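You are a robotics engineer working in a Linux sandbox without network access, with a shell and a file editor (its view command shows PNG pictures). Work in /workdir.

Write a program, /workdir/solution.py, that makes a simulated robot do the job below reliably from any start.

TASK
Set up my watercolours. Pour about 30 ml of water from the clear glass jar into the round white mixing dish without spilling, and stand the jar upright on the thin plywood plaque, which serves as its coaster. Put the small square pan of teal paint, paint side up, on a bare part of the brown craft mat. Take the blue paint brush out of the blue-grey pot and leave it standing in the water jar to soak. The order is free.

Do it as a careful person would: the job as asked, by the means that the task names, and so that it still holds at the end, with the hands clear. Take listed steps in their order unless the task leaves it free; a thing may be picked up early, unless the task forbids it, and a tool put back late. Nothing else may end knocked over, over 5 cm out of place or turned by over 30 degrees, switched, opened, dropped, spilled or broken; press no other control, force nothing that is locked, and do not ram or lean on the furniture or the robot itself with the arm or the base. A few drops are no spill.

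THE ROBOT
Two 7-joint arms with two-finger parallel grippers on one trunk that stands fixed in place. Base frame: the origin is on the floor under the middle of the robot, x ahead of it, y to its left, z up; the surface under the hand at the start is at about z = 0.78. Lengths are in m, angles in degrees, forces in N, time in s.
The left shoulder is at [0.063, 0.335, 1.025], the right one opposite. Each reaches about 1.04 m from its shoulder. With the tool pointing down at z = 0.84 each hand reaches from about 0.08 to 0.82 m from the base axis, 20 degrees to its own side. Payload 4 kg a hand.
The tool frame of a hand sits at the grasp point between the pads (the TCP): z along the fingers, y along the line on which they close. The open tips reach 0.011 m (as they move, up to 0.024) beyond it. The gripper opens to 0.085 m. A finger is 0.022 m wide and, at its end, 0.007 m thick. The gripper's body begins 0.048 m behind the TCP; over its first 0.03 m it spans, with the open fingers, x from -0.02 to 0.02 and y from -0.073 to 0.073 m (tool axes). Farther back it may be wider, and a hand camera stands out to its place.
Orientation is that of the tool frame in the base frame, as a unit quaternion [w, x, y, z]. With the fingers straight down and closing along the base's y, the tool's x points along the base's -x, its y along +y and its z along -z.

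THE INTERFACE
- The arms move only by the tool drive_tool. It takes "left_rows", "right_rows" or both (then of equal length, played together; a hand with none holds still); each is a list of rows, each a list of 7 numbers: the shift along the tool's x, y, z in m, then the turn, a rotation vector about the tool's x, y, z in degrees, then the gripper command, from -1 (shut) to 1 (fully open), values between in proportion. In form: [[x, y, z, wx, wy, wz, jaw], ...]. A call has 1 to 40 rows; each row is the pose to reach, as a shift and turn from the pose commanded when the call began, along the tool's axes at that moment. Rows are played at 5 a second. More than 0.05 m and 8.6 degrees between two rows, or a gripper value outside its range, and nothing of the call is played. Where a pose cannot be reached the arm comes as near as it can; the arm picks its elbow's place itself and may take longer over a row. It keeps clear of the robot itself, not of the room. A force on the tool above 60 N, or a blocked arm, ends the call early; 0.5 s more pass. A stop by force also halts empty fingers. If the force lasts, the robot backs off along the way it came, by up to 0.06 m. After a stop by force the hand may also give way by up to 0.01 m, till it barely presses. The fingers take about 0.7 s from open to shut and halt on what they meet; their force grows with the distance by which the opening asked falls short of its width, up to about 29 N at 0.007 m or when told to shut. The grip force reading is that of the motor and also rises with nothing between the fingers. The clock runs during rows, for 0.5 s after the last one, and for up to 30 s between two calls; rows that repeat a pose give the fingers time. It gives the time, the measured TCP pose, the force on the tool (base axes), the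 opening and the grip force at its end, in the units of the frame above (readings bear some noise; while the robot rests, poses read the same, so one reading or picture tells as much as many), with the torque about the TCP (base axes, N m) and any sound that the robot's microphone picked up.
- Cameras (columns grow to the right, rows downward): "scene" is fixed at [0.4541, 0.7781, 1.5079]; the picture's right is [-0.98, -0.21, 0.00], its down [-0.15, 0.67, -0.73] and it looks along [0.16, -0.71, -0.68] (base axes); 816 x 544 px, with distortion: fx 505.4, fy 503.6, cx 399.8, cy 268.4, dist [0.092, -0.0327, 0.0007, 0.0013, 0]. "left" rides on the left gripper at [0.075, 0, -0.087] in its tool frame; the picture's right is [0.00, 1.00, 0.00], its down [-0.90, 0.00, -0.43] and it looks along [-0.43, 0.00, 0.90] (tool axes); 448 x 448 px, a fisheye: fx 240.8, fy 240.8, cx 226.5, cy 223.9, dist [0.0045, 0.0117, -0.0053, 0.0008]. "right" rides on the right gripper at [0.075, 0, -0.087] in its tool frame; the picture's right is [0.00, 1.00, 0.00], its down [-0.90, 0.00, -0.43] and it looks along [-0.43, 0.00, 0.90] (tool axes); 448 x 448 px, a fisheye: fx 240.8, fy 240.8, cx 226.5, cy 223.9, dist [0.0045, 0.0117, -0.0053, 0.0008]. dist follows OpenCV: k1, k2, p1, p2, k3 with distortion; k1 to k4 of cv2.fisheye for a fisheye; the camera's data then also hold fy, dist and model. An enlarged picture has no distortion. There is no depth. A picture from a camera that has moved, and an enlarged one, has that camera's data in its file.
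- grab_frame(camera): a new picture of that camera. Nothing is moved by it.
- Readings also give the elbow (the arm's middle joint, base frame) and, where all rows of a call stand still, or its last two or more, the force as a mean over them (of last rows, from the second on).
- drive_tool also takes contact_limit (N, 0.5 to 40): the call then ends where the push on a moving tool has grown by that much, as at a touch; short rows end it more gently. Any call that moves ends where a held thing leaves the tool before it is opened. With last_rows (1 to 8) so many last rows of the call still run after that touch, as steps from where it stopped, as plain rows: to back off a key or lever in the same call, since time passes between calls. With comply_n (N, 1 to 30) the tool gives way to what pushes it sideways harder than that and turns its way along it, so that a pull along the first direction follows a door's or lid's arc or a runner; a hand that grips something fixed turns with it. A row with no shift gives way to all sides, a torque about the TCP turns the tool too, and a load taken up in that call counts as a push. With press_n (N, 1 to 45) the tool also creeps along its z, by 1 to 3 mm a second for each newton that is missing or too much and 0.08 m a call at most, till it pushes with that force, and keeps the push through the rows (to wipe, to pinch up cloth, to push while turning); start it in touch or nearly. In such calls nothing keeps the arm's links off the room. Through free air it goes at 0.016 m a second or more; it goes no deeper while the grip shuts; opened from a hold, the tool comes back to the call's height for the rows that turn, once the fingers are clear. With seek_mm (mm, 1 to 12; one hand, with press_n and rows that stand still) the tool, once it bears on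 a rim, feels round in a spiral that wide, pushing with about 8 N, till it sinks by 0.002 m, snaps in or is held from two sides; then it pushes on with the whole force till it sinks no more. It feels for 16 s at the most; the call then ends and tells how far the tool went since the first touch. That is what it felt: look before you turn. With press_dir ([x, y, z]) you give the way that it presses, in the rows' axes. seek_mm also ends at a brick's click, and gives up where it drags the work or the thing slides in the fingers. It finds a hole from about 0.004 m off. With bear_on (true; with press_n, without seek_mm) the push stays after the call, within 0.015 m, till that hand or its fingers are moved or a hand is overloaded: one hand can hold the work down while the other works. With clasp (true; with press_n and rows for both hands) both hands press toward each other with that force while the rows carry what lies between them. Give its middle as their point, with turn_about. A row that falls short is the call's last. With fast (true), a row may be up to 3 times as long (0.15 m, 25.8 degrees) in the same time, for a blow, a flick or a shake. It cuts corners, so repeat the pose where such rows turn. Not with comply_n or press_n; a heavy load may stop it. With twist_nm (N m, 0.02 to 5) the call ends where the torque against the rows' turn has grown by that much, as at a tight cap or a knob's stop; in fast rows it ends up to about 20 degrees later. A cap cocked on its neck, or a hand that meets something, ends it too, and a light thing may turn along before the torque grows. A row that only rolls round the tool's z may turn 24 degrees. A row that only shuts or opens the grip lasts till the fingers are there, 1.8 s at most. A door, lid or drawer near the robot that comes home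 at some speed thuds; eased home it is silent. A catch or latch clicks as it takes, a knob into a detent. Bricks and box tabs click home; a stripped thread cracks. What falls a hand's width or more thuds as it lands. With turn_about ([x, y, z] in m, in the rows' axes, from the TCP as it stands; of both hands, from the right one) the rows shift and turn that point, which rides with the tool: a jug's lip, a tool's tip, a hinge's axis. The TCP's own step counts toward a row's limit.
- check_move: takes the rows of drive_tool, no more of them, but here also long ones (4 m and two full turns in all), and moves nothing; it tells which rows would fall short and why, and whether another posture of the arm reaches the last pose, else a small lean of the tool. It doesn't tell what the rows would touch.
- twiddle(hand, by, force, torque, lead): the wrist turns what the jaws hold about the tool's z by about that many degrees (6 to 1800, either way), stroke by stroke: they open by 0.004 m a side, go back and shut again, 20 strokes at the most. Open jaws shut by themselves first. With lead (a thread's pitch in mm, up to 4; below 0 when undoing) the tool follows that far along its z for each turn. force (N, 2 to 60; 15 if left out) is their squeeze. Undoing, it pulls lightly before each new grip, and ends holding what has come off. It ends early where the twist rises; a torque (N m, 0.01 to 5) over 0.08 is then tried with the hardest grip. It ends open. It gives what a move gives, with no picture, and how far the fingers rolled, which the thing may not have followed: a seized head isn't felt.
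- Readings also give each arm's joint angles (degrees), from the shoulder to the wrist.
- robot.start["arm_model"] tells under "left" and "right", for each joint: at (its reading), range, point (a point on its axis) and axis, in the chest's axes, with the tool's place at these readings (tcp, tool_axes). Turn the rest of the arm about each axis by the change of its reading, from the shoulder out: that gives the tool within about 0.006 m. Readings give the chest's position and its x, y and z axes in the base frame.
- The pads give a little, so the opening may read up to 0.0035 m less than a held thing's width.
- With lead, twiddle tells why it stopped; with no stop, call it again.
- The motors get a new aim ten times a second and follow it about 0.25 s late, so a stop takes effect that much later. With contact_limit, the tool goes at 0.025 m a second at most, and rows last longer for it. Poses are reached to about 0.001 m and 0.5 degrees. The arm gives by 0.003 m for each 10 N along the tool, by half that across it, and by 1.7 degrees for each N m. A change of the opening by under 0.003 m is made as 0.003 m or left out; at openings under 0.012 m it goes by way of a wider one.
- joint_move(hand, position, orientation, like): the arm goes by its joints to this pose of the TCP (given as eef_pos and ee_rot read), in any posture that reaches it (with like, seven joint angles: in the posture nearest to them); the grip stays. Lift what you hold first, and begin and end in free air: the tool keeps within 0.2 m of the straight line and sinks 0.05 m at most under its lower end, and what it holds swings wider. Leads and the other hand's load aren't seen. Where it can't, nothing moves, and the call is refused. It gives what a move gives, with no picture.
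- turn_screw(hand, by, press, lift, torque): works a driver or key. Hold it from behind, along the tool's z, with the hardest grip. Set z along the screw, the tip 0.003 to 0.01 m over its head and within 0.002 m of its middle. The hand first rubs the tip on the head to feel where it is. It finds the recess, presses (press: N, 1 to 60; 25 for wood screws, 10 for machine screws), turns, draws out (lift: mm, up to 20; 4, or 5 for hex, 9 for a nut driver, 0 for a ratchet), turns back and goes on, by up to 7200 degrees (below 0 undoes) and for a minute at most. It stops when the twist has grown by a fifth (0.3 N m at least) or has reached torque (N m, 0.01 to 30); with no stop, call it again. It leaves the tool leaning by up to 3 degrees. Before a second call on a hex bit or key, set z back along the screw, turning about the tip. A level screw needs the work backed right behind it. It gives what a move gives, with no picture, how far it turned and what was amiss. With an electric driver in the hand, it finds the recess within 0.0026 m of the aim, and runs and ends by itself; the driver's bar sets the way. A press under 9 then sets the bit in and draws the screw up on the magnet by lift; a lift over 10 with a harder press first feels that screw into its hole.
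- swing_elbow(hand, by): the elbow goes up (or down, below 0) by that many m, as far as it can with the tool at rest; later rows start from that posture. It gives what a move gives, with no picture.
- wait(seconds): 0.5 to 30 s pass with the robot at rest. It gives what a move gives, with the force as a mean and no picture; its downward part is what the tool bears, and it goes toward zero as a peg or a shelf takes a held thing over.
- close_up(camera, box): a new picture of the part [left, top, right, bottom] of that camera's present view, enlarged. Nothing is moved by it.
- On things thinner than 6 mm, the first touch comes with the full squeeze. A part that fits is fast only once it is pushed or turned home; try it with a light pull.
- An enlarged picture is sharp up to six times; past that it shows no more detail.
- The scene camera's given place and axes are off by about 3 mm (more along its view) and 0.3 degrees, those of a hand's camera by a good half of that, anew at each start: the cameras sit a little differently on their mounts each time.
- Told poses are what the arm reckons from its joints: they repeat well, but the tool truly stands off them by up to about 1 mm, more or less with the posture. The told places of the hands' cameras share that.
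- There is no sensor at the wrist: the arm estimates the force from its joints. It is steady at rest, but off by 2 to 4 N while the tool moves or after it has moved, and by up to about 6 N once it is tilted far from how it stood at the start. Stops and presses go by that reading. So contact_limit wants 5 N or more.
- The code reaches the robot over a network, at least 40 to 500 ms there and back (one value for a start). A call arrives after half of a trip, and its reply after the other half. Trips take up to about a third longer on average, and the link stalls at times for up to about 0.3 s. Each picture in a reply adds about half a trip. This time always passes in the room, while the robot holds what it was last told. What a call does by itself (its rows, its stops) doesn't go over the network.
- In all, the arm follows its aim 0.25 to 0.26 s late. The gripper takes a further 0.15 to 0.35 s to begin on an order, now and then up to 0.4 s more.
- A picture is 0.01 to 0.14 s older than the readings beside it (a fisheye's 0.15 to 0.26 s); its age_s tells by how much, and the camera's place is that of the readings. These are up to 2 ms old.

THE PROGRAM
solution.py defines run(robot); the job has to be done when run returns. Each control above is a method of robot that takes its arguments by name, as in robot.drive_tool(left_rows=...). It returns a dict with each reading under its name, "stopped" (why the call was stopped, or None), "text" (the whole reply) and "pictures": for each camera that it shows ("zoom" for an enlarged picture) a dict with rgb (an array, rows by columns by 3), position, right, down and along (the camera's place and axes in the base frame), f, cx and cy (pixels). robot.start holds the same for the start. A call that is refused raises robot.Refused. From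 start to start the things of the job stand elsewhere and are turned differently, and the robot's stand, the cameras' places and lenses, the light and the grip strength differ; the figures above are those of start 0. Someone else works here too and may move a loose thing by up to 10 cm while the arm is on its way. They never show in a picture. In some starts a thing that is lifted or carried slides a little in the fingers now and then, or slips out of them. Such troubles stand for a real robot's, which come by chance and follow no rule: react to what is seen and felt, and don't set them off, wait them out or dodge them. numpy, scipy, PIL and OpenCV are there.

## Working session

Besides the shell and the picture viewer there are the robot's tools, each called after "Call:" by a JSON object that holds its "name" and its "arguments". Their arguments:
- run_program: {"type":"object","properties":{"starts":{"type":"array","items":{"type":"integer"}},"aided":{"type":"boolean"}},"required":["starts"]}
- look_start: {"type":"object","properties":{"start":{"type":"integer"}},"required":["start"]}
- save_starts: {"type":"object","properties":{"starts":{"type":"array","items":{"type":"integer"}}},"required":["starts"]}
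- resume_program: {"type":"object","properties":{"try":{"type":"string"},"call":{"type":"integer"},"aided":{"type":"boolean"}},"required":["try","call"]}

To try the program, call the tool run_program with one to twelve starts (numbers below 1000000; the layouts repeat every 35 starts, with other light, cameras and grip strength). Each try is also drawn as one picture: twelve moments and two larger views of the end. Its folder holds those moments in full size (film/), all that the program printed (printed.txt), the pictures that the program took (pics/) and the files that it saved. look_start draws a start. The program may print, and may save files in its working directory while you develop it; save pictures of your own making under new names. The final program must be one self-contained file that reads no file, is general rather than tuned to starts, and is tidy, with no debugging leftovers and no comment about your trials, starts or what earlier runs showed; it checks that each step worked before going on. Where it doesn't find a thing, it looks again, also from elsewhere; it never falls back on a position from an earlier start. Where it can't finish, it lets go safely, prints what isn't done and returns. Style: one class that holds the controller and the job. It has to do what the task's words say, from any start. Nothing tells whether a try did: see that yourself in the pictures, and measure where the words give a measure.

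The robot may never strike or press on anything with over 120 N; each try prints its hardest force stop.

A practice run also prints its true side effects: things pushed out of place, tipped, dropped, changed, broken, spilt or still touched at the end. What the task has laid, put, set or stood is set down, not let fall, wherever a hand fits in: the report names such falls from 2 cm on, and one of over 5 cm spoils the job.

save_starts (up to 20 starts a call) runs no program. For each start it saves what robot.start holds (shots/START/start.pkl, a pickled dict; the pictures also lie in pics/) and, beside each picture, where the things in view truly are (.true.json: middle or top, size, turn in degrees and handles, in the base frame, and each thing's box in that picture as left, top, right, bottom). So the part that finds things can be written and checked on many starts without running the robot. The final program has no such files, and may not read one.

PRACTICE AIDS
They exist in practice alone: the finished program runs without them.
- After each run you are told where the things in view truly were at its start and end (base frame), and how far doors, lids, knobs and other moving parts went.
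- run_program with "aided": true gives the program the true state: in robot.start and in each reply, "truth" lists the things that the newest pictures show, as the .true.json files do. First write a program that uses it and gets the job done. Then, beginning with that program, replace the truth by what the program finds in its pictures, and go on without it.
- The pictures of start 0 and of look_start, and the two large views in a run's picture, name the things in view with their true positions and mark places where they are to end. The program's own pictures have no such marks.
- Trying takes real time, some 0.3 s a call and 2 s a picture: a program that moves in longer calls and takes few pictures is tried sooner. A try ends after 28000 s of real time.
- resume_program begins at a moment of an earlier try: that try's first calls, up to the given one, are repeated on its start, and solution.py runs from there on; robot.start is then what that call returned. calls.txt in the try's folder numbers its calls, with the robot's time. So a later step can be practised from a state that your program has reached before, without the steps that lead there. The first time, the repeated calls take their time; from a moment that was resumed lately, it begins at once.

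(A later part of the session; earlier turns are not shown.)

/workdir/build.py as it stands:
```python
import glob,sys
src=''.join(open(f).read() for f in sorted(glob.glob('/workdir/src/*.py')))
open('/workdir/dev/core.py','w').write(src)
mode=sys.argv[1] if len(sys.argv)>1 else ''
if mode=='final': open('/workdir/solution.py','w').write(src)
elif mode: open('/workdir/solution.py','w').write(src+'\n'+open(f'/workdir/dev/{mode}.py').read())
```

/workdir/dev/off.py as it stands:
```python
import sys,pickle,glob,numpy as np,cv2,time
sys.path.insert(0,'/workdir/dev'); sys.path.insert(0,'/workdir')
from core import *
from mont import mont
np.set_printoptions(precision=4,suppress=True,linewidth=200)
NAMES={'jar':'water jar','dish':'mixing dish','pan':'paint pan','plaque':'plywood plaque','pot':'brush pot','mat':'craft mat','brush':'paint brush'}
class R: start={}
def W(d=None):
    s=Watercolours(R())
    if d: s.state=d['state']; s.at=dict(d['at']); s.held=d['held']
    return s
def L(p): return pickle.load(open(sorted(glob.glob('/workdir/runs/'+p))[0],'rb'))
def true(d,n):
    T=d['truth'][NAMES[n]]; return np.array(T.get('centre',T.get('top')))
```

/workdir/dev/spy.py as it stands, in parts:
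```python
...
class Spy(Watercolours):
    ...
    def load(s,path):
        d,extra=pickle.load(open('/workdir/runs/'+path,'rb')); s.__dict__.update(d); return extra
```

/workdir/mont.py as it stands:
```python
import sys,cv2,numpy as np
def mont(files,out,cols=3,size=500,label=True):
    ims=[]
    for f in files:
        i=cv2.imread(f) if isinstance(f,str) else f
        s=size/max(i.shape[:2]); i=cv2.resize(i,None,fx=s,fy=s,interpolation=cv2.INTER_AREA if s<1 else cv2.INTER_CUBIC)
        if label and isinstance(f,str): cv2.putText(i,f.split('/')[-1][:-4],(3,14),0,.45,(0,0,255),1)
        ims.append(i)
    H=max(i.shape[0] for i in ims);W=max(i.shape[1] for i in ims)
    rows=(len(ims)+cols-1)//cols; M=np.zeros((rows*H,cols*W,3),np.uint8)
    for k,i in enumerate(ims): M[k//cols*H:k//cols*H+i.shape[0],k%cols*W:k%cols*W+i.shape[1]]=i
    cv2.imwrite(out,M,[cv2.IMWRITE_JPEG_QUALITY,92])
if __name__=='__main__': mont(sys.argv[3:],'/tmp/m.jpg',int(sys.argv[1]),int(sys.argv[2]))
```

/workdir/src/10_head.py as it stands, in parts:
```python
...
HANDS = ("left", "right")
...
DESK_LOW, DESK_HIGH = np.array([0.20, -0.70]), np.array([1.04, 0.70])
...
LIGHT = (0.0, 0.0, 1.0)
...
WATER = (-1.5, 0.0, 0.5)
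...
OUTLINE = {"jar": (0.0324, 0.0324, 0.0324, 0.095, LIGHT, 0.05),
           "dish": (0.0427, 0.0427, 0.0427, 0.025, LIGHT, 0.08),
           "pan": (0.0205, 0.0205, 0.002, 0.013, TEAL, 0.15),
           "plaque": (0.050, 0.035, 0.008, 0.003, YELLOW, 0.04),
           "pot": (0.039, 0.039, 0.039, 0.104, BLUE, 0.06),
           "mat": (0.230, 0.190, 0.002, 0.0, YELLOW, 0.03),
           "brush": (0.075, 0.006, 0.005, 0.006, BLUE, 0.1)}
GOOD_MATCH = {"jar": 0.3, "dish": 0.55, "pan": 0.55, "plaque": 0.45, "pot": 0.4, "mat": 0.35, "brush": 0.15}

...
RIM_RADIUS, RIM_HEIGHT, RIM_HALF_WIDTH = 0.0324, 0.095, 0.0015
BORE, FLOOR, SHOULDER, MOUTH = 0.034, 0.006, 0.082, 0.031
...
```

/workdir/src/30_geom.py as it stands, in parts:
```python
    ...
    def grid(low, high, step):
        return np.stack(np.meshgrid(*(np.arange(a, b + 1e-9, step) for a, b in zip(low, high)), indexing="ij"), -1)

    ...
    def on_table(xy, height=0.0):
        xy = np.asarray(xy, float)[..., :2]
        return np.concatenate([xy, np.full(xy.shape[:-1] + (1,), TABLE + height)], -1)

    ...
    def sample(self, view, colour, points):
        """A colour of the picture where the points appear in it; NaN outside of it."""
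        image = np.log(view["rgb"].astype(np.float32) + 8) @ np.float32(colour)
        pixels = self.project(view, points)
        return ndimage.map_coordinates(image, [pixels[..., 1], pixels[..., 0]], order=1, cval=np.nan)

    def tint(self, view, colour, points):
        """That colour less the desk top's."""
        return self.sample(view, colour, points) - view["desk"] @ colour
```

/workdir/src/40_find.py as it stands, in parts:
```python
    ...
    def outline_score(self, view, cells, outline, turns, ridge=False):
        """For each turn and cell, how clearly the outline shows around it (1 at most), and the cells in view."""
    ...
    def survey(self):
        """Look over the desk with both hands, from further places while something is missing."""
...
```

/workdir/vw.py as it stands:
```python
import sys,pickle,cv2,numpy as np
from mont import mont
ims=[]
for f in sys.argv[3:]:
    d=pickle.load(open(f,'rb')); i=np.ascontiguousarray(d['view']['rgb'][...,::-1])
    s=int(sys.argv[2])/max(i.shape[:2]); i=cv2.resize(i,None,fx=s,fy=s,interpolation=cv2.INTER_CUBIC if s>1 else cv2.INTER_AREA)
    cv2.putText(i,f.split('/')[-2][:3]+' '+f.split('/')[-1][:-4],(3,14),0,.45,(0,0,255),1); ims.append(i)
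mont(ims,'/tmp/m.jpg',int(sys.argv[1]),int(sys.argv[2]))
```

```bash
cd /workdir && sed -i 's/"brush": 0.15}/"brush": 0.2}/' src/10_head.py && python3 build.py full && cat > lg.sh <<'E'
for d in "$@"; do echo "== $d"; grep -v "  at \|survey\|refresh\|CHECKPOINT" $d/log.txt | sed 's/stopped in row/row/; s/the force on the tool changed by.*/touch/; s/ r=[0-9]*//' | cut -c1-170; tail -4 $d/printed.txt | cut -c1-200; done
E
```

```text
(no output)
```

Call:
{"name": "run_program", "arguments": {"starts": [36,39], "aided": true}}

```text
start 36: the program ran to its end; ended at 762 s after 369 calls; force stops 0; side effects: none; picture: runs/018_start36/film.png
truly, at the start (base frame, m): water jar middle [0.536, -0.113, 0.827], turned 2.0 degrees; mixing dish middle [0.4, -0.011, 0.793], turned -96.0 degrees; front plaque face top [0.533, -0.016, 0.784], turned 5.0 degrees; paint pan middle [0.43, 0.424, 0.787], turned -162.0 degrees; craft mat top [0.8, 0.28, 0.78], turned -90.0 degrees; paint brush middle [0.693, -0.184, 0.88], turned -90.0 degrees; water jar top [0.536, -0.113, 0.786], turned 2.0 degrees; plywood plaque middle [0.533, -0.016, 0.782], turned 2.0 degrees; brush pot middle [0.693, -0.158, 0.832], turned -90.0 degrees; ink bottle cap middle [0.668, 0.021, 0.829], turned -140.0 degrees; ink bottle middle [0.668, 0.021, 0.806], turned -140.0 degrees; white journal card middle [0.781, 0.309, 0.781], its own corners [[0.682, 0.383, 0.781], [0.676, 0.244, 0.781], [0.879, 0.235, 0.781], [0.885, 0.374, 0.781]], 100% lying open; dictionary page middle [0.807, 0.202, 0.781], its own corners [[0.697, 0.265, 0.781], [0.718, 0.111, 0.783], [0.917, 0.14, 0.783], [0.897, 0.292, 0.781]], 100% lying open; marker middle [0.763, 0.029, 0.787], turned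 -73.0 degrees; burnisher middle [0.718, 0.555, 0.783], turned -3.0 degrees
truly, at the end (base frame, m): water jar middle [0.533, -0.02, 0.831], turned 2.0 degrees; mixing dish middle [0.4, -0.011, 0.793], turned -96.0 degrees; front plaque face top [0.533, -0.016, 0.784], turned 5.0 degrees; paint pan middle [0.68, 0.445, 0.788], turned 180.0 degrees; craft mat top [0.8, 0.28, 0.78], turned -90.0 degrees; paint brush middle [0.678, -0.138, 0.881], turned -124.0 degrees; water jar top [0.533, -0.02, 0.79], turned 2.0 degrees; brush pot middle [0.693, -0.158, 0.832], turned -90.0 degrees; plywood plaque middle [0.533, -0.016, 0.782], turned 2.0 degrees; ink bottle cap middle [0.668, 0.021, 0.829], turned -140.0 degrees
truly, parts that move: screw handle turns from 0 (shut) to 360 (open) degrees: 0 at the start, 0 to 0 on the way, 0 at the end; embossing folder turns from 0 (shut) to 97 (open) degrees: -0 at the start, -0 to -0 on the way, -0 at the end; press carriage slides from 0 (shut) to 265 (open) mm: -0 at the start, -0 to -0 on the way, -0 at the end; press crank turns from 0 (shut) to 360 (open) degrees: -0 at the start, -0 to -0 on the way, -0 at the end; press platen slides from 0 (shut) to 41 (open) mm: 0 at the start, 0 to 0 on the way, 0 at the end
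Trouble: the jar doesn't show clearly.
Trouble: the jar doesn't show clearly.
Trouble: the jar doesn't show clearly.
Trouble: the jar doesn't show clearly.
Trouble: no clear way for the right hand.
Trouble: no clear way for the left hand.
Trouble: the jar is not where it was.
Trouble: no clear way for the right hand.
Trouble: the jar is not where it was.
Not done: the jar is not on its coaster; the brush is not in the jar.

start 39: the program ran to its end; ended at 609 s after 273 calls; force stops 0; side effects: none; picture: runs/018_start39/film.png
truly, at the start (base frame, m): water jar middle [0.378, 0.01, 0.827], turned 20.0 degrees; mixing dish middle [0.551, -0.035, 0.793], turned -68.0 degrees; front plaque face top [0.526, -0.207, 0.784], turned -87.0 degrees; paint pan middle [0.507, 0.193, 0.787], turned -72.0 degrees; craft mat top [0.8, 0.28, 0.78], turned -90.0 degrees; paint brush middle [0.693, -0.184, 0.88], turned -90.0 degrees; water jar top [0.378, 0.01, 0.786], turned 20.0 degrees; plywood plaque middle [0.526, -0.207, 0.782], turned -90.0 degrees; brush pot middle [0.693, -0.158, 0.832], turned -90.0 degrees; ink bottle cap middle [0.668, 0.021, 0.829], turned -140.0 degrees; screw handle middle [0.805, -0.456, 1.001], turned to 0.0 degrees (shut 0.0, open 360.0); ink bottle middle [0.668, 0.021, 0.806], turned -140.0 degrees; press platen middle [0.805, -0.44, 0.859], slid to 0.0 (shut 0.0, open 0.041)
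truly, at the end (base frame, m): water jar middle [0.525, -0.206, 0.831], turned 58.0 degrees; mixing dish middle [0.551, -0.035, 0.793], turned -68.0 degrees; front plaque face top [0.526, -0.207, 0.784], turned -87.0 degrees; paint pan middle [0.681, 0.445, 0.788], turned -90.0 degrees; craft mat top [0.8, 0.28, 0.78], turned -90.0 degrees; paint brush middle [0.666, -0.164, 0.885], turned -134.0 degrees; water jar top [0.525, -0.206, 0.79], turned 58.0 degrees; plywood plaque middle [0.526, -0.207, 0.782], turned -90.0 degrees; brush pot middle [0.693, -0.158, 0.832], turned -90.0 degrees; ink bottle cap middle [0.668, 0.021, 0.829], turned -140.0 degrees
truly, parts that move: screw handle turns from 0 (shut) to 360 (open) degrees: 0 at the start, 0 to 0 on the way, 0 at the end; press platen slides from 0 (shut) to 41 (open) mm: 0 at the start, 0 to 0 on the way, 0 at the end; embossing folder turns from 0 (shut) to 97 (open) degrees: -0 at the start, -0 to -0 on the way, -0 at the end; press carriage slides from 0 (shut) to 265 (open) mm: -0 at the start, -0 to -0 on the way, -0 at the end; press crank turns from 0 (shut) to 360 (open) degrees: -0 at the start, -0 to -0 on the way, -0 at the end
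Trouble: the jar doesn't show clearly.
Trouble: the jar doesn't show clearly.
Trouble: the jar doesn't show clearly.
Trouble: the jar doesn't show clearly.
Trouble: no clear way for the right hand.
Trouble: no clear way for the left hand.
Trouble: no clear way for the right hand.
Trouble: the left hand was stopped: stopped in row 8 (left hand): the held thing left the tool; the commanded pose is now the measured one.
Not done: the jar is not on its coaster.
```

```bash
cd /workdir; bash lg.sh runs/018*
```

```text
== runs/018_start36
[8 t=22] brush jar [-151.1   95.6   -1.9] tilt 31.1 26 hd 80 0.0
[10 t=22] brush pot [-2.   5.5  4.8] tilt 26.1 26 hd -91 0.87
[10 t=22] step place_pan
[12 t=37] choose left 0 0.363 0.0 True
[14 t=42] locate pan [-0. -1.] 0.93 1.0
[16 t=45] locate pan [ 0.1 -1.2] 0.94 1.0
[22 t=52] choose left 19 0.159 0.0 True
[25 t=64]   lowered 0.8 F [-2.2, -0.9, 5.3]
[34 t=79] brush jar [-150.3   52.8   -2.6] tilt 31.0 26 hd -81 0.01
[36 t=79] brush pot [-3.2  6.5  5.3] tilt 25.9 26 hd -91 0.86
[36 t=79] step handle_jar
[38 t=94] choose left 11 1.233 0.0 True
[40 t=100] near jar [-2.  1.] 0.81
[41 t=100] gauge True [-2.9 -0.   0. ] tilt 0.0 0 ml 141.3 [1.   0.86]
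[43 t=103] gauge True [-3.  -0.2  0.6] tilt 0.0 0 ml 140.7 [1.   0.85]
[47 t=111] gauge False [-3.   0.2  0. ] tilt 0.9 0 ml 139.7 [1.   0.72]
[50 t=111] choose left 6 2.264 0.305 True
[52 t=120] gauge False [-2.6  1.3 -0.8] tilt 0.2 0 ml 139.9 [0.95 0.69]
[53 t=120] locate dish [-1.9  1.6] 0.93 0.97
[53 t=120] prepour left -100.0 139.724
[55 t=126] gauge False [-2.9  2.  -0.2] tilt 52.5 54 ml 323.2 [0.9]
[56 t=126] near dish [-3.9 -0.4] 0.77
[56 t=126] ready [-0.5 -0.1 -1.4] [ 0.3 -0.9 -0. ]
[60 t=138] gauge False [-2.   1.2 -0.7] tilt 0.3 0 ml 111.8 [1.   0.68]
[60 t=138] poured left 27.968
[63 t=138] choose left 11 0.807 0.099 True
[65 t=145] gauge False [-2.5 -0.2 -0.3] tilt 0.6 0 ml 110.4 [1.   0.76]
[67 t=145] near plaque [-3. -4.] 0.57
[69 t=152]   lowered -0.2 F [-0.7, -1.4, 0.7]
[78 t=169] brush jar [-43.6 574.7  -1.1] tilt 34.4 26 hd -127 0.41
[80 t=169] brush pot [-1.7  5.2  3.5] tilt 25.5 26 hd -92 0.85
[80 t=169] step handle_jar
[82 t=184] choose left 20 1.426 0.0 True
[84 t=191] near jar [135. 462.] 0.44
[85 t=191] choose left 21 0.888 0.0 True
[87 t=195] near jar [133. 468.] 0.44
[88 t=195] gauge True [124.1 470.7  -3.4] tilt 0.0 0 ml 76.0 [0.16 0.16]
[88 t=195] TROUBLE the jar doesn't show clearly
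[95 t=210] brush jar [-43.2 575.1  -1.4] tilt 34.3 26 hd -127 0.41
[97 t=210] brush pot [-2.4  5.9  4. ] tilt 25.9 26 hd -91 0.85
[97 t=210] step handle_jar
[99 t=225] choose left 20 1.433 0.0 True
[101 t=231] near jar [131. 462.] 0.44
[102 t=231] choose left 21 0.918 0.0 True
[104 t=235] near jar [133. 468.] 0.44
[105 t=235] gauge True [122.8 470.7  -4.2] tilt 0.0 0 ml 87.4 [0.14 0.15]
[105 t=235] TROUBLE the jar doesn't show clearly
[112 t=250] brush jar [-43.5 574.9  -1.5] tilt 34.4 26 hd -127 0.41
[114 t=250] brush pot [-2.1  5.   5.3] tilt 25.2 26 hd -92 0.87
[114 t=250] step handle_jar
[116 t=265] choose left 20 1.418 0.0 True
[118 t=272] near jar [133. 462.] 0.43
[119 t=272] choose left 21 0.904 0.0 True
[121 t=276] near jar [131. 468.] 0.44
[122 t=276] gauge True [123.6 470.7  -3.8] tilt 0.0 0 ml 82.5 [0.15 0.18]
[122 t=276] TROUBLE the jar doesn't show clearly
[129 t=290] brush jar [-43.6 575.   -2.4] tilt 34.4 26 hd -127 0.41
[131 t=290] brush pot [-2.1  5.7  4.4] tilt 26.2 26 hd -91 0.86
[131 t=290] step handle_jar
[133 t=305] choose left 20 1.431 0.0 True
[135 t=312] near jar [133. 462.] 0.43
[136 t=312] choose left 21 0.895 0.0 True
[138 t=316] near jar [133. 468.] 0.43
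[139 t=316] gauge True [123.4 471.2  -3.3] tilt 0.0 0 ml 80.2 [0.15 0.12]
[139 t=316] TROUBLE the jar doesn't show clearly
[146 t=331] brush jar [-287.9  155.6   -2.6] tilt 31.4 26 hd -86 0.02
[148 t=331] brush pot [-1.9  5.4  4.1] tilt 25.6 26 hd -92 0.85
[148 t=331] step soak_brush
[150 t=346] choose right 9 2.599 0.0 True
[153 t=353] near pot [-3.  2.] 0.85
[155 t=353] brush pot [ 0.2 -0.3 -2.9] tilt 25.7 26 hd -91 0.9
[161 t=367] brush hand [-0.3  0.2 -3. ] tilt 25.8 27 hd -94 0.71
[161 t=367] TROUBLE no clear way for the right hand
[162 t=367] choose right 218 0.857 0.0 True
[165 t=372] near pot [-3.  2.] 0.76
[167 t=372] brush hand [-0.3 -1.4 -3.9] tilt 17.3 17 hd -153 0.72
[178 t=398] brush jar [-17.3 552.7  -5.7] tilt 34.5 20 hd -127 0.41
[180 t=398] brush pot [ 5.7 -6.3 -6.1] tilt 22.1 20 hd -155 0.51
[180 t=398] step soak_brush
[182 t=413] choose left 18 4.106 0.0 True
[185 t=420] near pot [-1. -2.] 0.64
[187 t=420] brush pot [ 1.7 -2.3 -0.5] tilt 20.1 20 hd -173 0.62
[193 t=433] brush hand [-0.7  3.2  0.6] tilt 19.1 19 hd -164 0.75
[194 t=433] choose left 29 2.384 0.0 True
[198 t=444] near jar [175. 542.] 0.28
[200 t=444] brush hand [ 1.2 -0.3 -1.7] tilt 24.7 22 hd 111 0.61
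[201 t=444] choose left 218 1.04 0.0 True
[204 t=451] near jar [141. 482.] 0.4
[206 t=451] brush hand [0.4 3.  2. ] tilt 22.3 22 hd -157 0.46
[206 t=451] TROUBLE no clear way for the left hand
[207 t=451] choose left 283 2.568 0.0 True
[211 t=462] near pot [-1. -2.] 0.67
[213 t=462] brush hand [-0.3  3.5  0.2] tilt 14.8 15 hd 135 0.82
[224 t=486] brush jar [-28.9 527.4  -2.3] tilt 34.3 23 hd -127 0.41
[226 t=486] brush pot [0.2 0.9 3.4] tilt 23.9 23 hd 126 0.58
[226 t=486] step soak_brush
[228 t=501] choose left 39 2.771 0.0 True
[231 t=508] near pot [ -1. -10.] 0.58
[233 t=508] brush pot [-1.2 -4.2  1.7] tilt 26.4 23 hd 118 0.74
[239 t=521] brush hand [0.  2.6 0.2] tilt 23.9 24 hd 121 0.78
[240 t=521] choose left 62 2.326 0.0 True
[243 t=531] near jar [169. 324.] 0.25
[245 t=531] brush hand [-0.3  0.3 -1.2] tilt 22.2 21 hd 82 0.52
[246 t=531] choose left 216 0.998 0.0 True
[249 t=538] near jar [143. 440.] 0.43
[251 t=538] brush hand [ 2.5  1.7 -2.7] tilt 21.8 22 hd 177 0.55
[252 t=538] choose left 63 12.464 0.0 True
[255 t=546] near jar [189. 334.] 0.22
[255 t=546] TROUBLE the jar is not where it was
[256 t=546] choose left 283 2.443 0.0 True
[259 t=556] near pot [-1. -2.] 0.61
[261 t=556] brush hand [ 0.6  3.3 -1. ] tilt 16.0 16 hd 132 0.68
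[262 t=556] choose left 283 1.9 0.0 True
[265 t=561] near pot [-1. -4.] 0.61
[267 t=561] brush hand [ 0.   3.  -0.1] tilt 16.7 16 hd 130 0.7
[278 t=586] brush jar [-265.6  114.2   -4.1] tilt 30.8 22 hd -87 0.02
[280 t=586] brush pot [ 3.2 -2.8 -1.1] tilt 23.6 22 hd 142 0.5
[280 t=586] step soak_brush
[282 t=600] choose right 93 1.813 0.0 True
[285 t=606] near pot [5. 0.] 0.87
[287 t=606] brush pot [ 4.1 -4.3 -0.4] tilt 25.2 22 hd 141 0.49
[293 t=620] brush hand [ 2.2 -3.7 -1.4] tilt 23.7 23 hd 141 0.44
[293 t=620] TROUBLE no clear way for the right hand
[294 t=620] choose right 72 1.318 0.0 True
[297 t=625] near pot [5. 0.] 0.85
[299 t=625] brush hand [ 6.1 -9.1 -9.9] tilt 16.9 17 hd 173 0.49
[310 t=649] brush jar [-17.2 554.2  -4.7] tilt 34.5 20 hd -127 0.41
[312 t=649] brush pot [ 5.7 -8.2 -5.3] tilt 20.9 20 hd -147 0.5
[312 t=649] step soak_brush
[314 t=664] choose left 18 4.706 0.0 True
[317 t=671] near pot [ 1. -2.] 0.64
[319 t=671] brush pot [  7.7 -17.8  -5. ] tilt 24.4 20 hd -132 0.44
[320 t=671]   cm left hand would fall short: row 6, 7, 8, 9 (row 6: joint 7 at its end (1 is at the shoulder); short by 0.009 m and 7.0 degrees; another posture of the ar
[320 t=671] choose left 36 4.462 0.0 False
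[321 t=671] choose left 18 5.059 0.0 True
[324 t=678] near pot [ 1. -2.] 0.67
[326 t=678] brush pot [ 10.6 -15.8  -4.4] tilt 21.2 20 hd -146 0.48
[332 t=691] brush hand [ 3.  -5.  -2.5] tilt 25.4 21 hd -121 0.54
[333 t=691] choose left 62 2.094 0.0 True
[337 t=702] near jar [171. 320.] 0.28
[339 t=702] brush hand [ 3.5 -3.1  0.1] tilt 23.5 29 hd 85 0.45
[340 t=702] choose left 251 0.937 0.0 True
[343 t=710] near jar [143. 440.] 0.44
[345 t=710] brush hand [ 0.8 -8.6 -1.9] tilt 21.7 24 hd 170 0.63
[346 t=710] choose left 63 11.823 0.0 True
[349 t=718] near jar [199. 324.] 0.23
[349 t=718] TROUBLE the jar is not where it was
[350 t=718] choose left 283 2.482 0.0 True
[353 t=728] near pot [-1. -2.] 0.71
[355 t=728] brush hand [-0.3 -1.   1. ] tilt 19.4 24 hd 124 0.61
[366 t=751] brush jar [-28.9 528.8  -2.5] tilt 34.3 24 hd -127 0.41
[368 t=751] brush pot [ 0.7 -0.4  4.2] tilt 25.4 24 hd 122 0.6
[368 t=751] end 27.967541305368044 ['the jar is not on its coaster', 'the brush is not in the jar']
Trouble: the jar is not where it was.
Trouble: no clear way for the right hand.
Trouble: the jar is not where it was.
Not done: the jar is not on its coaster; the brush is not in the jar.
== runs/018_start39
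[7 t=20] brush jar [-292.2  192.1   -2.4] tilt 31.0 26 hd -10 0.0
[9 t=20] brush pot [ 0.6 -0.4  0.9] tilt 25.1 26 hd -92 0.9
[9 t=20] step place_pan
[11 t=37] choose left 0 0.213 0.0 True
[13 t=42] locate pan [-1.6  1.7] 0.94 1.0
[15 t=44] locate pan [1.2 4. ] 0.63 0.61
[16 t=44] choose left 0 0.072 0.0 True
[18 t=49] locate pan [-1.7  2.2] 0.94 1.0
[20 t=52] locate pan [-0.7  1.9] 0.94 1.0
[26 t=59] choose left 27 0.158 0.0 True
[29 t=73]   lowered 0.3 F [-0.5, 0.1, 4.5]
[38 t=88] brush jar [-292.5  192.1   -2.1] tilt 31.0 26 hd -10 0.0
[40 t=88] brush pot [ 0.3 -1.1  3.8] tilt 25.5 26 hd -92 0.9
[40 t=88] step handle_jar
[42 t=104] choose left 6 2.967 0.0 True
[44 t=111] near jar [4. 2.] 0.61
[45 t=111] gauge True [ 2.9  0.  -4.9] tilt 0.0 0 ml 140.7 [1.   0.89]
[47 t=115] gauge True [ 2.9  0.3 -4.8] tilt 0.0 0 ml 140.7 [1.   0.86]
[51 t=124] gauge False [ 2.8 -0.2 -5.1] tilt 0.6 0 ml 138.2 [1.   0.67]
[54 t=124] choose left 8 1.576 0.109 True
[56 t=132] gauge False [ 2.1  0.1 -5.2] tilt 0.3 1 ml 137.9 [0.99 0.66]
[57 t=132] locate dish [3.2 2.8] 0.91 0.6
[57 t=132] prepour left -90.0 138.205
[59 t=138] gauge False [ 2.8  4.1 -4.6] tilt 52.6 54 ml 323.2 [0.94]
[60 t=138] near dish [3.2 2.8] 0.77
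[60 t=138] ready [-0.5  0.2 -0.9] [ 0.2 -0.9 -0. ]
[64 t=151] gauge False [ 3.1  0.2 -4.9] tilt 2.1 2 ml 108.3 [1.   0.76]
[64 t=151] poured left 29.889
[67 t=151] choose left 12 0.184 0.251 True
[69 t=160] gauge False [ 2.9  1.  -5.2] tilt 0.6 0 ml 107.2 [1.   0.89]
[71 t=160] near plaque [2. 1.] 0.56
[73 t=167]   lowered -1.9 F [-2.0, 0.6, -0.6]
[82 t=185] brush jar [-43.  575.5  -1.9] tilt 34.4 26 hd -127 0.43
[84 t=185] brush pot [ 0.8 -0.8  1. ] tilt 25.0 26 hd -92 0.89
[84 t=185] step handle_jar
[86 t=201] choose left 20 1.019 0.0 True
[88 t=208] near jar [145. 650.] 0.43
[89 t=208] choose left 21 0.532 0.0 True
[91 t=212] near jar [149. 656.] 0.44
[92 t=212] gauge True [141.7 658.4  -4.3] tilt 0.0 0 ml 37.7 [0.03 0.17]
[92 t=212] TROUBLE the jar doesn't show clearly
[99 t=228] brush jar [-43.9 575.4  -1.7] tilt 34.2 26 hd -127 0.42
[101 t=228] brush pot [ 0.7 -1.4  3.2] tilt 25.0 26 hd -92 0.91
[101 t=228] step handle_jar
[103 t=244] choose left 20 1.02 0.0 True
[105 t=251] near jar [145. 652.] 0.41
[106 t=251] choose left 21 0.532 0.0 True
[108 t=255] near jar [145. 658.] 0.42
[109 t=255] gauge True [136.7 660.6  -4.6] tilt 0.0 0 ml 76.3 [0.17 0.17]
[109 t=255] TROUBLE the jar doesn't show clearly
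[116 t=271] brush jar [-62.7 593.4  -0.7] tilt 34.0 26 hd -134 0.41
[118 t=271] brush pot [ 0.7 -0.2  0.6] tilt 25.8 26 hd -92 0.89
[118 t=271] step handle_jar
[120 t=286] choose left 20 1.017 0.0 True
[122 t=293] near jar [147. 652.] 0.42
[123 t=293] choose left 21 0.519 0.0 True
[125 t=297] near jar [147. 658.] 0.41
[126 t=297] gauge True [137.  660.4  -4.6] tilt 0.0 0 ml 70.4 [0.16 0.2 ]
[126 t=297] TROUBLE the jar doesn't show clearly
[133 t=313] brush jar [-62.7 593.4  -0.6] tilt 33.6 26 hd -134 0.4
[135 t=313] brush pot [ 0.8 -0.5  0.5] tilt 25.9 26 hd -92 0.89
[135 t=313] step handle_jar
[137 t=329] choose left 20 1.016 0.0 True
[139 t=335] near jar [147. 652.] 0.42
[140 t=335] choose left 21 0.52 0.0 True
[142 t=340] near jar [147. 658.] 0.41
[143 t=340] gauge True [137.2 660.3  -4.7] tilt 0.0 0 ml 69.1 [0.16 0.18]
[143 t=340] TROUBLE the jar doesn't show clearly
[150 t=355] brush jar [-43.5 575.7  -1.9] tilt 34.3 26 hd -127 0.42
[152 t=355] brush pot [ 1.1 -1.   0.7] tilt 25.3 26 hd -93 0.9
[152 t=355] step soak_brush
[154 t=371] choose right 9 7.277 0.0 True
[157 t=379] near pot [-1.  2.] 0.82
[159 t=379] brush pot [ 4.5 -0.6 -6.5] tilt 25.4 26 hd -90 0.91
[165 t=393] brush hand [  4.6   0.7 -11. ] tilt 22.8 26 hd -95 0.73
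[166 t=393]   cm right hand would fall short: row 6, 7, 8, 9 (row 6: joint 4 at its end (1 is at the shoulder); short by 0.088 m and 10.0 degrees; no clear posture reache
[166 t=393] choose right 104 26.208 0.418 False
[167 t=393]   cm right hand would fall short: row 6, 7, 8, 9 (row 6: joint 4 at its end (1 is at the shoulder); short by 0.062 m and 8.0 degrees; no clear posture reaches
[167 t=393] choose right 230 26.363 0.255 False
[167 t=393] TROUBLE no clear way for the right hand
[168 t=393] choose right 218 0.872 0.255 True
[171 t=400] near pot [1. 0.] 0.76
[173 t=400] brush hand [  7.7  -3.9 -11.6] tilt 17.2 17 hd -158 0.74
[184 t=427] brush jar [-44.  576.3  -3.2] tilt 34.3 23 hd -128 0.43
[186 t=427] brush pot [ 0.8 -0.6  1.7] tilt 23.8 23 hd -83 0.89
[186 t=427] step soak_brush
[188 t=442]   cm left hand would fall short: row 8, 9 (row 8: joint 7 at its end (1 is at the shoulder); short by 0.029 m and 0.0 degrees; no clear posture reaches the la
[188 t=442] choose left 18 15.739 0.0 False
[189 t=442]   cm left hand would fall short: row 9 (row 9: joint 4 at its end (1 is at the shoulder); short by 0.062 m and 0.0 degrees; no clear posture reaches the last 
[189 t=442] choose left 12 16.982 0.0 False
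[190 t=442]   cm left hand would fall short: row 6, 7, 8, 9 (row 6: joint 7 at its end (1 is at the shoulder); short by 0.046 m and 15.0 degrees; no clear posture reaches
[190 t=442] choose left 24 18.292 0.0 False
[191 t=442]   cm left hand would fall short: row 6, 7, 8, 9 (row 6: joint 4 at its end (1 is at the shoulder); short by 0.017 m and 2.0 degrees; no clear posture reaches 
[191 t=442] choose left 6 20.661 0.0 False
[192 t=442]   cm left hand would fall short: row 6, 7, 8, 9 (row 6: joint 4 at its end (1 is at the shoulder); short by 0.047 m and 6.0 degrees; no clear posture reaches 
[192 t=442] choose left 16 26.439 0.0 False
[193 t=442]   cm left hand would fall short: row 6, 7, 8, 9 (row 6: joint 7 at its end (1 is at the shoulder); short by 0.076 m and 11.0 degrees; no clear posture reaches
[193 t=442] choose left 22 26.908 0.0 False
[193 t=442] TROUBLE no clear way for the left hand
[198 t=450] brush jar [-43.2 577.3  -5.3] tilt 34.5 23 hd -127 0.43
[200 t=450] brush pot [ 0.9  0.4 -0.9] tilt 23.3 23 hd -84 0.89
[200 t=450] step soak_brush
[202 t=466] choose right 9 7.587 0.0 True
[205 t=473] near pot [-1.  2.] 0.83
[207 t=473] brush pot [ 4.  -0.2 -6.7] tilt 25.4 23 hd -80 0.9
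[213 t=488] brush hand [ 3.  -0.1 -6.2] tilt 21.1 16 hd -84 0.73
[213 t=488] TROUBLE no clear way for the right hand
[214 t=488] choose right 218 0.897 0.129 True
[217 t=493] near pot [1. 0.] 0.72
[219 t=493] brush hand [ 3.7 -1.7 -3.7] tilt 17.3 18 hd -159 0.79
[230 t=520] brush jar [-16.4 551.4  -6.1] tilt 34.2 19 hd -127 0.43
[232 t=520] brush pot [-1.6  9.2 -0.3] tilt 20.6 19 hd 179 0.49
[232 t=520] step soak_brush
[234 t=536] choose left 27 3.089 0.0 True
[237 t=543] near pot [-1. -4.] 0.62
[239 t=543] brush pot [  0.8 -15.3  -4. ] tilt 26.3 19 hd -146 0.54
[240 t=543] choose left 45 3.724 0.0 True
[243 t=552] near pot [23.  0.] 0.48
[245 t=552] brush pot [17.3 -0.1  5.4] tilt 28.6 19 hd -178 0.44
[246 t=552] choose left 60 2.546 0.0 True
[249 t=558] near pot [35.  8.] 0.42
[251 t=558] brush pot [38.5 10.1 -4.4] tilt 27.7 19 hd -177 0.3
[252 t=558] choose left 60 2.472 0.0 True
[255 t=564] near pot [39.  8.] 0.38
[257 t=564] brush pot [40.  10.4 -0.3] tilt 26.2 19 hd -177 0.29
[261 t=577] STOP drive_tool row 8 (left hand): the held thing left the tool; the commanded pose is now the measured one
[261 t=577] TROUBLE the left hand was stopped: row 8 (left hand): the held thing left the tool; the commanded pose is now the measured one
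[270 t=598] brush jar [-16.  556.3  -8. ] tilt 34.4 16 hd -127 0.42
[272 t=598] brush pot [-0.8  9.4 -2.2] tilt 25.3 16 hd 146 0.4
[272 t=598] end 29.888628339264883 ['the jar is not on its coaster']
Trouble: no clear way for the left hand.
Trouble: no clear way for the right hand.
Trouble: the left hand was stopped: stopped in row 8 (left hand): the held thing left the tool; the commanded pose is now the measured one.
Not done: the jar is not on its coaster.
```

```bash
cd /workdir && cat >> dev/off.py <<'E'
def desk(v,fallback=None):
    s=W(); pts=s.on_table(s.grid((0.38, -0.55), (0.62, 0.55), 0.01)).reshape(-1,3)
    c=np.stack([s.sample(v,ch,pts) for ch in np.eye(3)],1); c=c[c[:,1]>np.log(np.percentile(v['rgb'],85)+8)-.5]
    return np.median(c,0) if len(c)>500 or fallback is None else fallback
def V(p):
    d=L(p) if not p.startswith('/') else pickle.load(open(p,'rb')); v=dict(d['view']); fb=d.get('desk',{}).get(d['cam'])
    v['desk']=desk(v,fb) if v.get('model')=='fisheye' else fb
    return v,d
E
ls runs/018_start36/v07* runs/018_start39/v0[78]* | head -20; python3 vw.py 4 448 runs/018_start36/v07[5678]* runs/018_start39/v079* runs/018_start39/v08[012]* runs/018_start39/v25[3467]*
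```

```text
runs/018_start36/v075_left_left.pkl
runs/018_start36/v076_right_right.pkl
runs/018_start36/v077_left_zoom.pkl
runs/018_start36/v078_right_zoom.pkl
runs/018_start36/v079_left_zoom.pkl
runs/018_start39/v070_left_left.pkl
runs/018_start39/v071_right_right.pkl
runs/018_start39/v079_left_left.pkl
runs/018_start39/v080_right_right.pkl
runs/018_start39/v081_left_zoom.pkl
runs/018_start39/v082_right_zoom.pkl
runs/018_start39/v083_left_zoom.pkl
runs/018_start39/v084_right_zoom.pkl
runs/018_start39/v088_left_left.pkl
```

View /tmp/m.jpg

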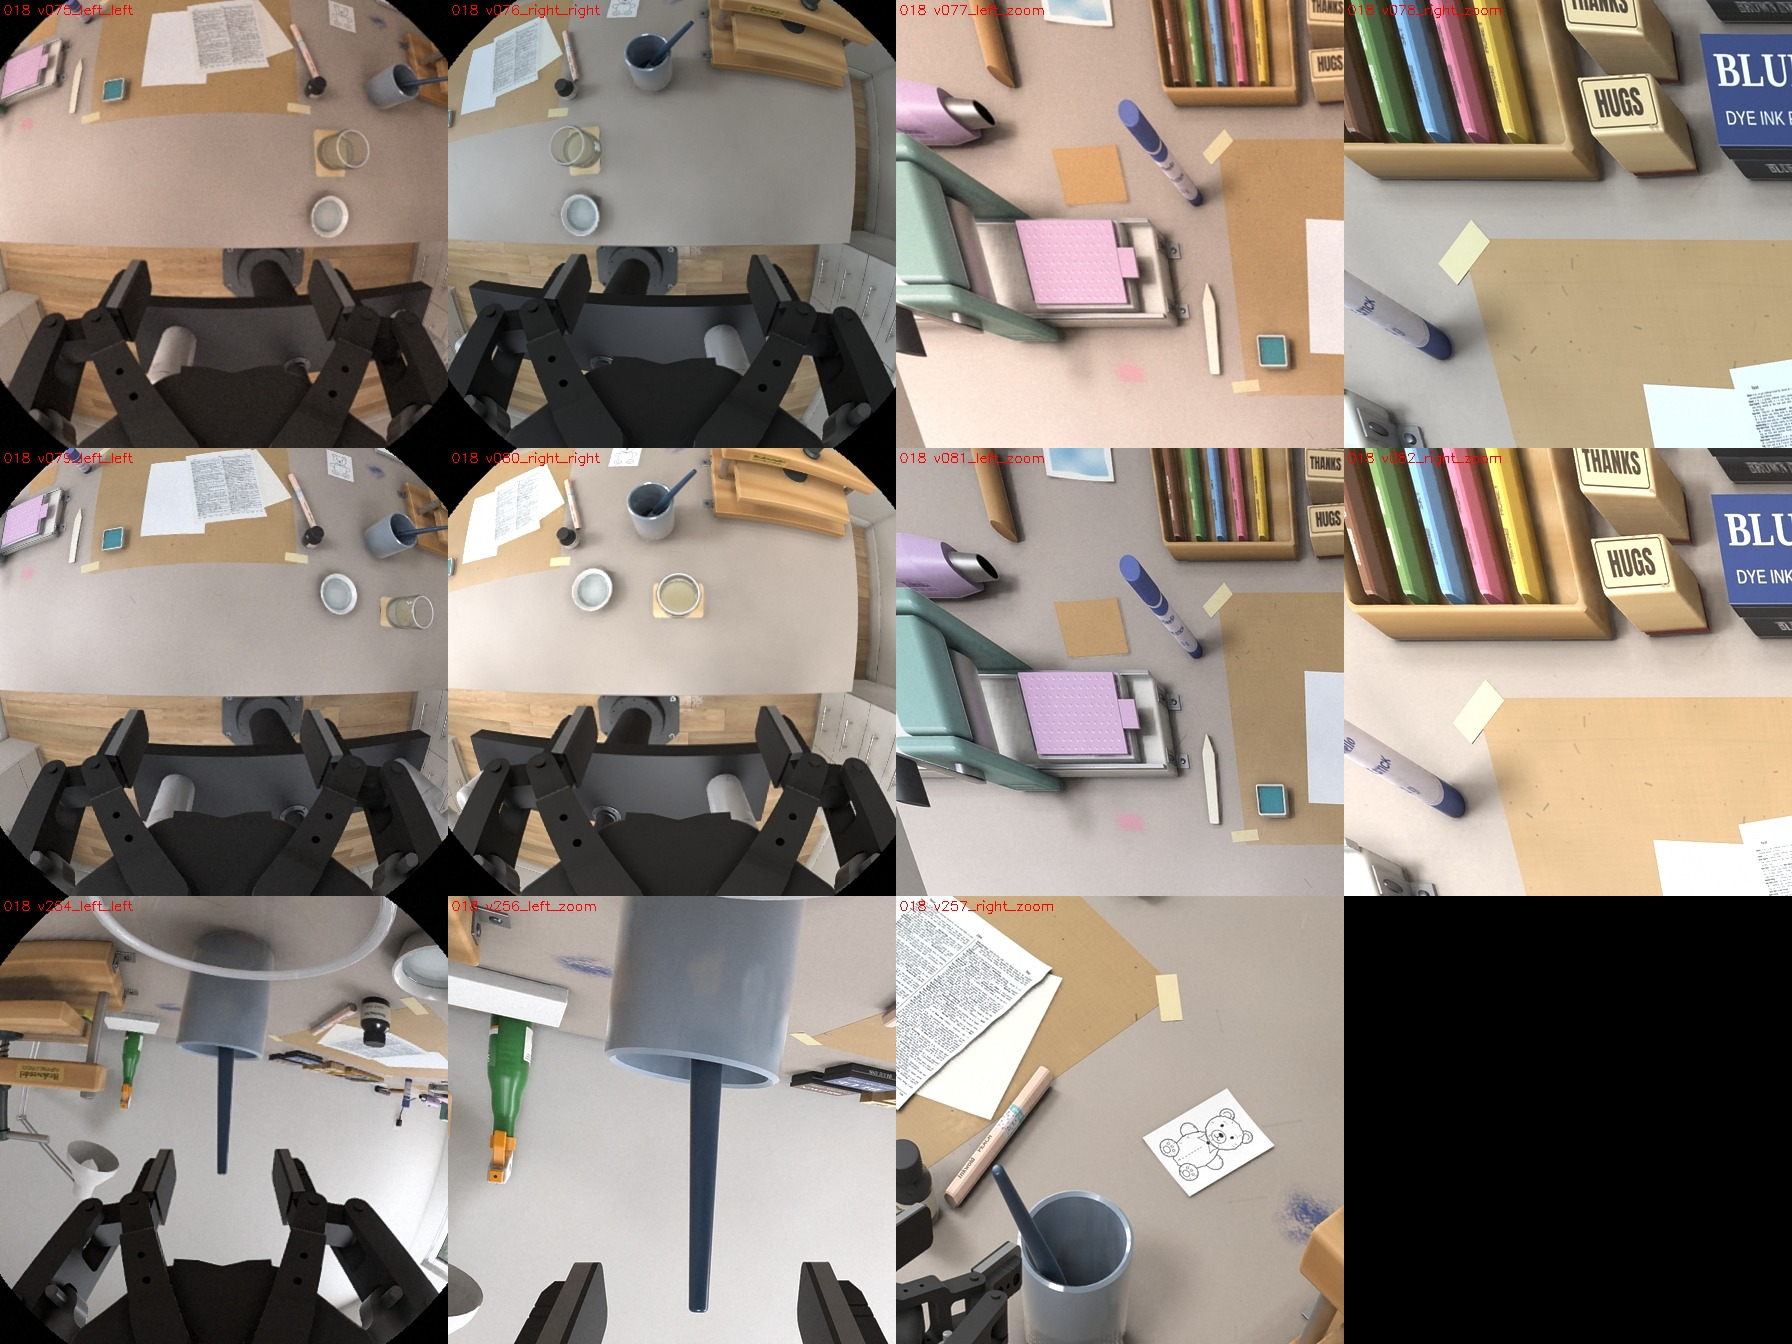

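```bash
cd /workdir && cat > dev/sets.py <<'E'
from off import *
import os
def surveys(limit=3):
    """pairs of first-pose survey views with truth"""
    out=[]
    for k in range(36,41):
        d=pickle.load(open(f'/workdir/runs/006_start{k}/survey.pkl','rb')); vs=[dict(d['views'][h]) for h in HANDS]
        for v in vs: v['desk']=desk(v)
        out.append((f'006_{k}',vs,d))
    for r in sorted(glob.glob('/workdir/runs/*')):
        fs=sorted(glob.glob(r+'/v*_left_left.pkl')); seen=[]
        for f in fs:
            n=int(os.path.basename(f)[1:4]); g=f'{r}/v{n+1:03d}_right_right.pkl'
            if not os.path.exists(g): continue
            v,d=V(f)
            if np.linalg.norm(np.array(d['state']['left_eef_pos'])-[.42,.2,1.16])>.01 or np.linalg.norm(np.array(d['state']['right_eef_pos'])-[.42,-.2,1.16])>.01: continue
            w,d=V(g)
            if not all(NAMES[n] in d['truth'] for n in ('jar','pan','brush','plaque')): continue
            key=(tuple(true(d,'jar').round(2)),tuple(true(d,'pan').round(2)),tuple(true(d,'brush').round(1)))
            if key in seen: continue
            seen.append(key); out.append((f'{os.path.basename(r)}_{n}',[v,w],d))
    return out
E
cat > /tmp/a.py <<'E'
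from sets import *
for name,vs,d in surveys():
    s=W(); t=true(d,'jar'); cells=s.grid(DESK_LOW,DESK_HIGH,.002); near=np.linalg.norm(cells-t[:2],axis=-1)
    R=Wt=wt=0
    for v in vs:
        r,seen=s.outline_score(v,cells,OUTLINE['jar'],[0.],ridge=True)
        w=np.max([s.outline_score(v,cells,(BORE,BORE,BORE,l,WATER,.08),[0.])[0] for l in np.arange(.024,.065,.008)],0)
        k=seen/np.linalg.norm(s.on_table(cells)-v['position'],axis=-1)**4
        f=lambda x:(x+ndimage.maximum_filter(x,(1,3,3)))[0]/2
        R=R+k*f(r); Wt=Wt+k*f(w); wt=wt+k
    R/=wt+1e-9; Wt/=wt+1e-9
    o=[]
    for sc in (R,Wt,(R+Wt)/2,np.sqrt(np.maximum(R,0)*np.maximum(Wt,0)),.75*R+.25*Wt):
        o.append(f'{sc[near<.008].max():.2f}/{sc[near>.03].max():.2f}')
    print(name,*o)
E
./py /tmp/a.py
```

```text
006_36 0.64/0.38 0.69/0.77 0.66/0.45 0.66/0.35 0.65/0.35
006_37 0.75/0.46 0.68/0.65 0.71/0.37 0.71/0.36 0.73/0.42
006_38 0.74/0.41 0.76/0.70 0.75/0.39 0.75/0.38 0.75/0.39
006_39 0.51/0.40 0.57/0.60 0.54/0.32 0.54/0.32 0.53/0.36
006_40 0.67/0.41 0.78/0.69 0.72/0.36 0.72/0.35 0.70/0.38
007_start0_3 0.87/0.46 0.74/0.73 0.79/0.41 0.79/0.37 0.83/0.39
007_start0_27 0.80/0.46 0.74/0.88 0.75/0.53 0.75/0.43 0.77/0.40
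010_start0_3 0.87/0.46 0.74/0.73 0.79/0.41 0.79/0.37 0.83/0.39
010_start0_49 0.88/0.56 0.34/0.89 0.60/0.46 0.53/0.37 0.74/0.46
010_start37_4 0.78/0.45 0.82/0.71 0.75/0.40 0.75/0.38 0.77/0.39
010_start37_50 0.92/0.49 0.61/0.91 0.76/0.48 0.75/0.36 0.84/0.43
010_start38_3 0.86/0.42 0.74/0.67 0.80/0.37 0.79/0.34 0.83/0.36
010_start38_49 0.88/0.51 0.45/0.89 0.58/0.45 0.49/0.44 0.73/0.44
017_start38_49 0.93/0.52 0.46/0.89 0.62/0.44 0.54/0.44 0.78/0.44
017_start38_86 0.69/0.51 0.28/0.90 0.45/0.44 0.39/0.43 0.57/0.42
018_start36_5 0.60/0.39 0.70/0.76 0.63/0.44 0.62/0.38 0.61/0.35
018_start36_31 0.59/0.38 0.69/0.86 0.61/0.47 0.61/0.37 0.59/0.35
018_start36_75 0.40/0.43 0.48/0.91 0.40/0.48 0.39/0.36 0.39/0.39
018_start36_221 0.40/0.43 0.48/0.91 0.40/0.49 0.39/0.37 0.38/0.39
018_start39_4 0.55/0.41 0.68/0.61 0.61/0.35 0.61/0.33 0.58/0.37
018_start39_35 0.55/0.42 0.67/0.84 0.61/0.47 0.60/0.34 0.58/0.38
018_start39_79 0.67/0.43 0.49/0.87 0.48/0.47 0.46/0.36 0.57/0.38
```

```bash
cd /workdir && cat > /tmp/a.py <<'E'
from sets import *
def ring(s,v,cells,gap,contrast,sig,colour=LIGHT,cnt=40):
    top=s.tint(v,colour,s.on_table(cells,RIM_HEIGHT)); seen=np.isfinite(top); step=.002
    top=ndimage.gaussian_filter(top,sig).astype(np.float32)
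    def sh(o): return cv2.warpAffine(top,np.float32([[1,0,o[1]/step],[0,1,o[0]/step]]),top.shape[::-1],flags=cv2.INTER_LINEAR|cv2.WARP_INVERSE_MAP,borderValue=np.nan)
    tot=0
    for a in np.arange(cnt)*2*np.pi/cnt:
        u=np.array([np.cos(a),np.sin(a)])
        x=np.nan_to_num(sh(RIM_RADIUS*u)-np.maximum(sh((RIM_RADIUS-gap)*u),sh((RIM_RADIUS+gap)*u)))
        tot=tot+np.clip(x/contrast,0,1)
    return tot/cnt,seen
P=[(.004,.04,.01),(.004,.02,.6),(.005,.04,.6),(.004,.04,.6)]
print(P)
for name,vs,d in surveys():
    if name[:3] in('007',): continue
    s=W(); t=true(d,'jar'); cells=s.grid(DESK_LOW,DESK_HIGH,.002); near=np.linalg.norm(cells-t[:2],axis=-1)
    o=[]; t0=time.time()
    for p in P:
        R=wt=0; each=[]
        for v in vs:
            r,seen=ring(s,v,cells,*p)
            k=seen/np.linalg.norm(s.on_table(cells)-v['position'],axis=-1)**4
            R=R+k*(r+ndimage.maximum_filter(r,3))/2; wt=wt+k; each.append(r[near<.008].max())
        sc=R/(wt+1e-9); o.append(f'{sc[near<.008].max():.2f}/{sc[near>.03].max():.2f}')
    print(name,*o,np.round(each,2),cells[near>.03][sc[near>.03].argmax()],round(time.time()-t0,1))
E
./py /tmp/a.py
```

```text
[(0.004, 0.04, 0.01), (0.004, 0.02, 0.6), (0.005, 0.04, 0.6), (0.004, 0.04, 0.6)]
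006_36 0.74/0.44 0.74/0.53 0.77/0.53 0.72/0.48 [0.98 0.95] [ 0.406 -0.046] 1.4
006_37 0.82/0.51 0.80/0.57 0.82/0.52 0.77/0.44 [0.96 0.94] [0.5   0.102] 1.3
006_38 0.80/0.48 0.77/0.59 0.79/0.51 0.74/0.46 [1.   0.85] [0.404 0.142] 1.3
006_39 0.63/0.36 0.62/0.37 0.65/0.36 0.60/0.32 [0.99 0.6 ] [ 0.706 -0.146] 1.3
006_40 0.85/0.42 0.84/0.46 0.86/0.42 0.82/0.35 [0.99 0.79] [0.432 0.048] 1.3
010_start0_3 0.94/0.58 0.92/0.61 0.98/0.58 0.90/0.51 [1.   0.88] [0.558 0.1  ] 1.4
010_start0_49 1.00/0.66 1.00/0.66 1.00/0.67 0.99/0.66 [0.   0.99] [0.558 0.1  ] 1.4
010_start37_4 0.86/0.58 0.87/0.63 0.91/0.58 0.86/0.50 [0.94 1.  ] [0.508 0.092] 1.3
010_start37_50 0.99/0.63 1.00/0.65 1.00/0.65 0.99/0.64 [0.36 0.99] [0.508 0.092] 1.3
010_start38_3 0.91/0.52 0.87/0.60 0.88/0.56 0.85/0.50 [1.   0.95] [0.412 0.13 ] 1.3
010_start38_49 0.98/0.69 0.99/0.70 1.00/0.70 0.98/0.69 [0.   0.98] [0.412 0.13 ] 1.3
017_start38_49 1.00/0.66 1.00/0.69 1.00/0.69 1.00/0.68 [0. 1.] [0.412 0.13 ] 1.3
017_start38_86 0.95/0.63 0.95/0.69 0.95/0.69 0.95/0.66 [0.   0.95] [0.412 0.13 ] 1.3
018_start36_5 0.73/0.55 0.73/0.58 0.77/0.56 0.71/0.55 [1.   0.98] [ 0.414 -0.034] 1.3
018_start36_31 0.72/0.56 0.72/0.58 0.75/0.57 0.72/0.55 [0.96 0.99] [ 0.414 -0.034] 1.3
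018_start36_75 0.52/0.50 0.52/0.57 0.52/0.58 0.51/0.53 [1.   0.76] [ 0.414 -0.036] 1.4
018_start36_221 0.54/0.52 0.53/0.57 0.53/0.58 0.52/0.55 [1.   0.78] [ 0.414 -0.036] 1.3
018_start39_4 0.71/0.51 0.73/0.58 0.79/0.57 0.72/0.52 [0.98 0.96] [ 0.538 -0.06 ] 1.3
018_start39_35 0.72/0.40 0.74/0.44 0.79/0.41 0.72/0.36 [1.   0.96] [ 0.538 -0.06 ] 1.4
018_start39_79 0.81/0.51 0.81/0.60 0.86/0.60 0.81/0.58 [1. 1.] [ 0.538 -0.062] 1.4
```

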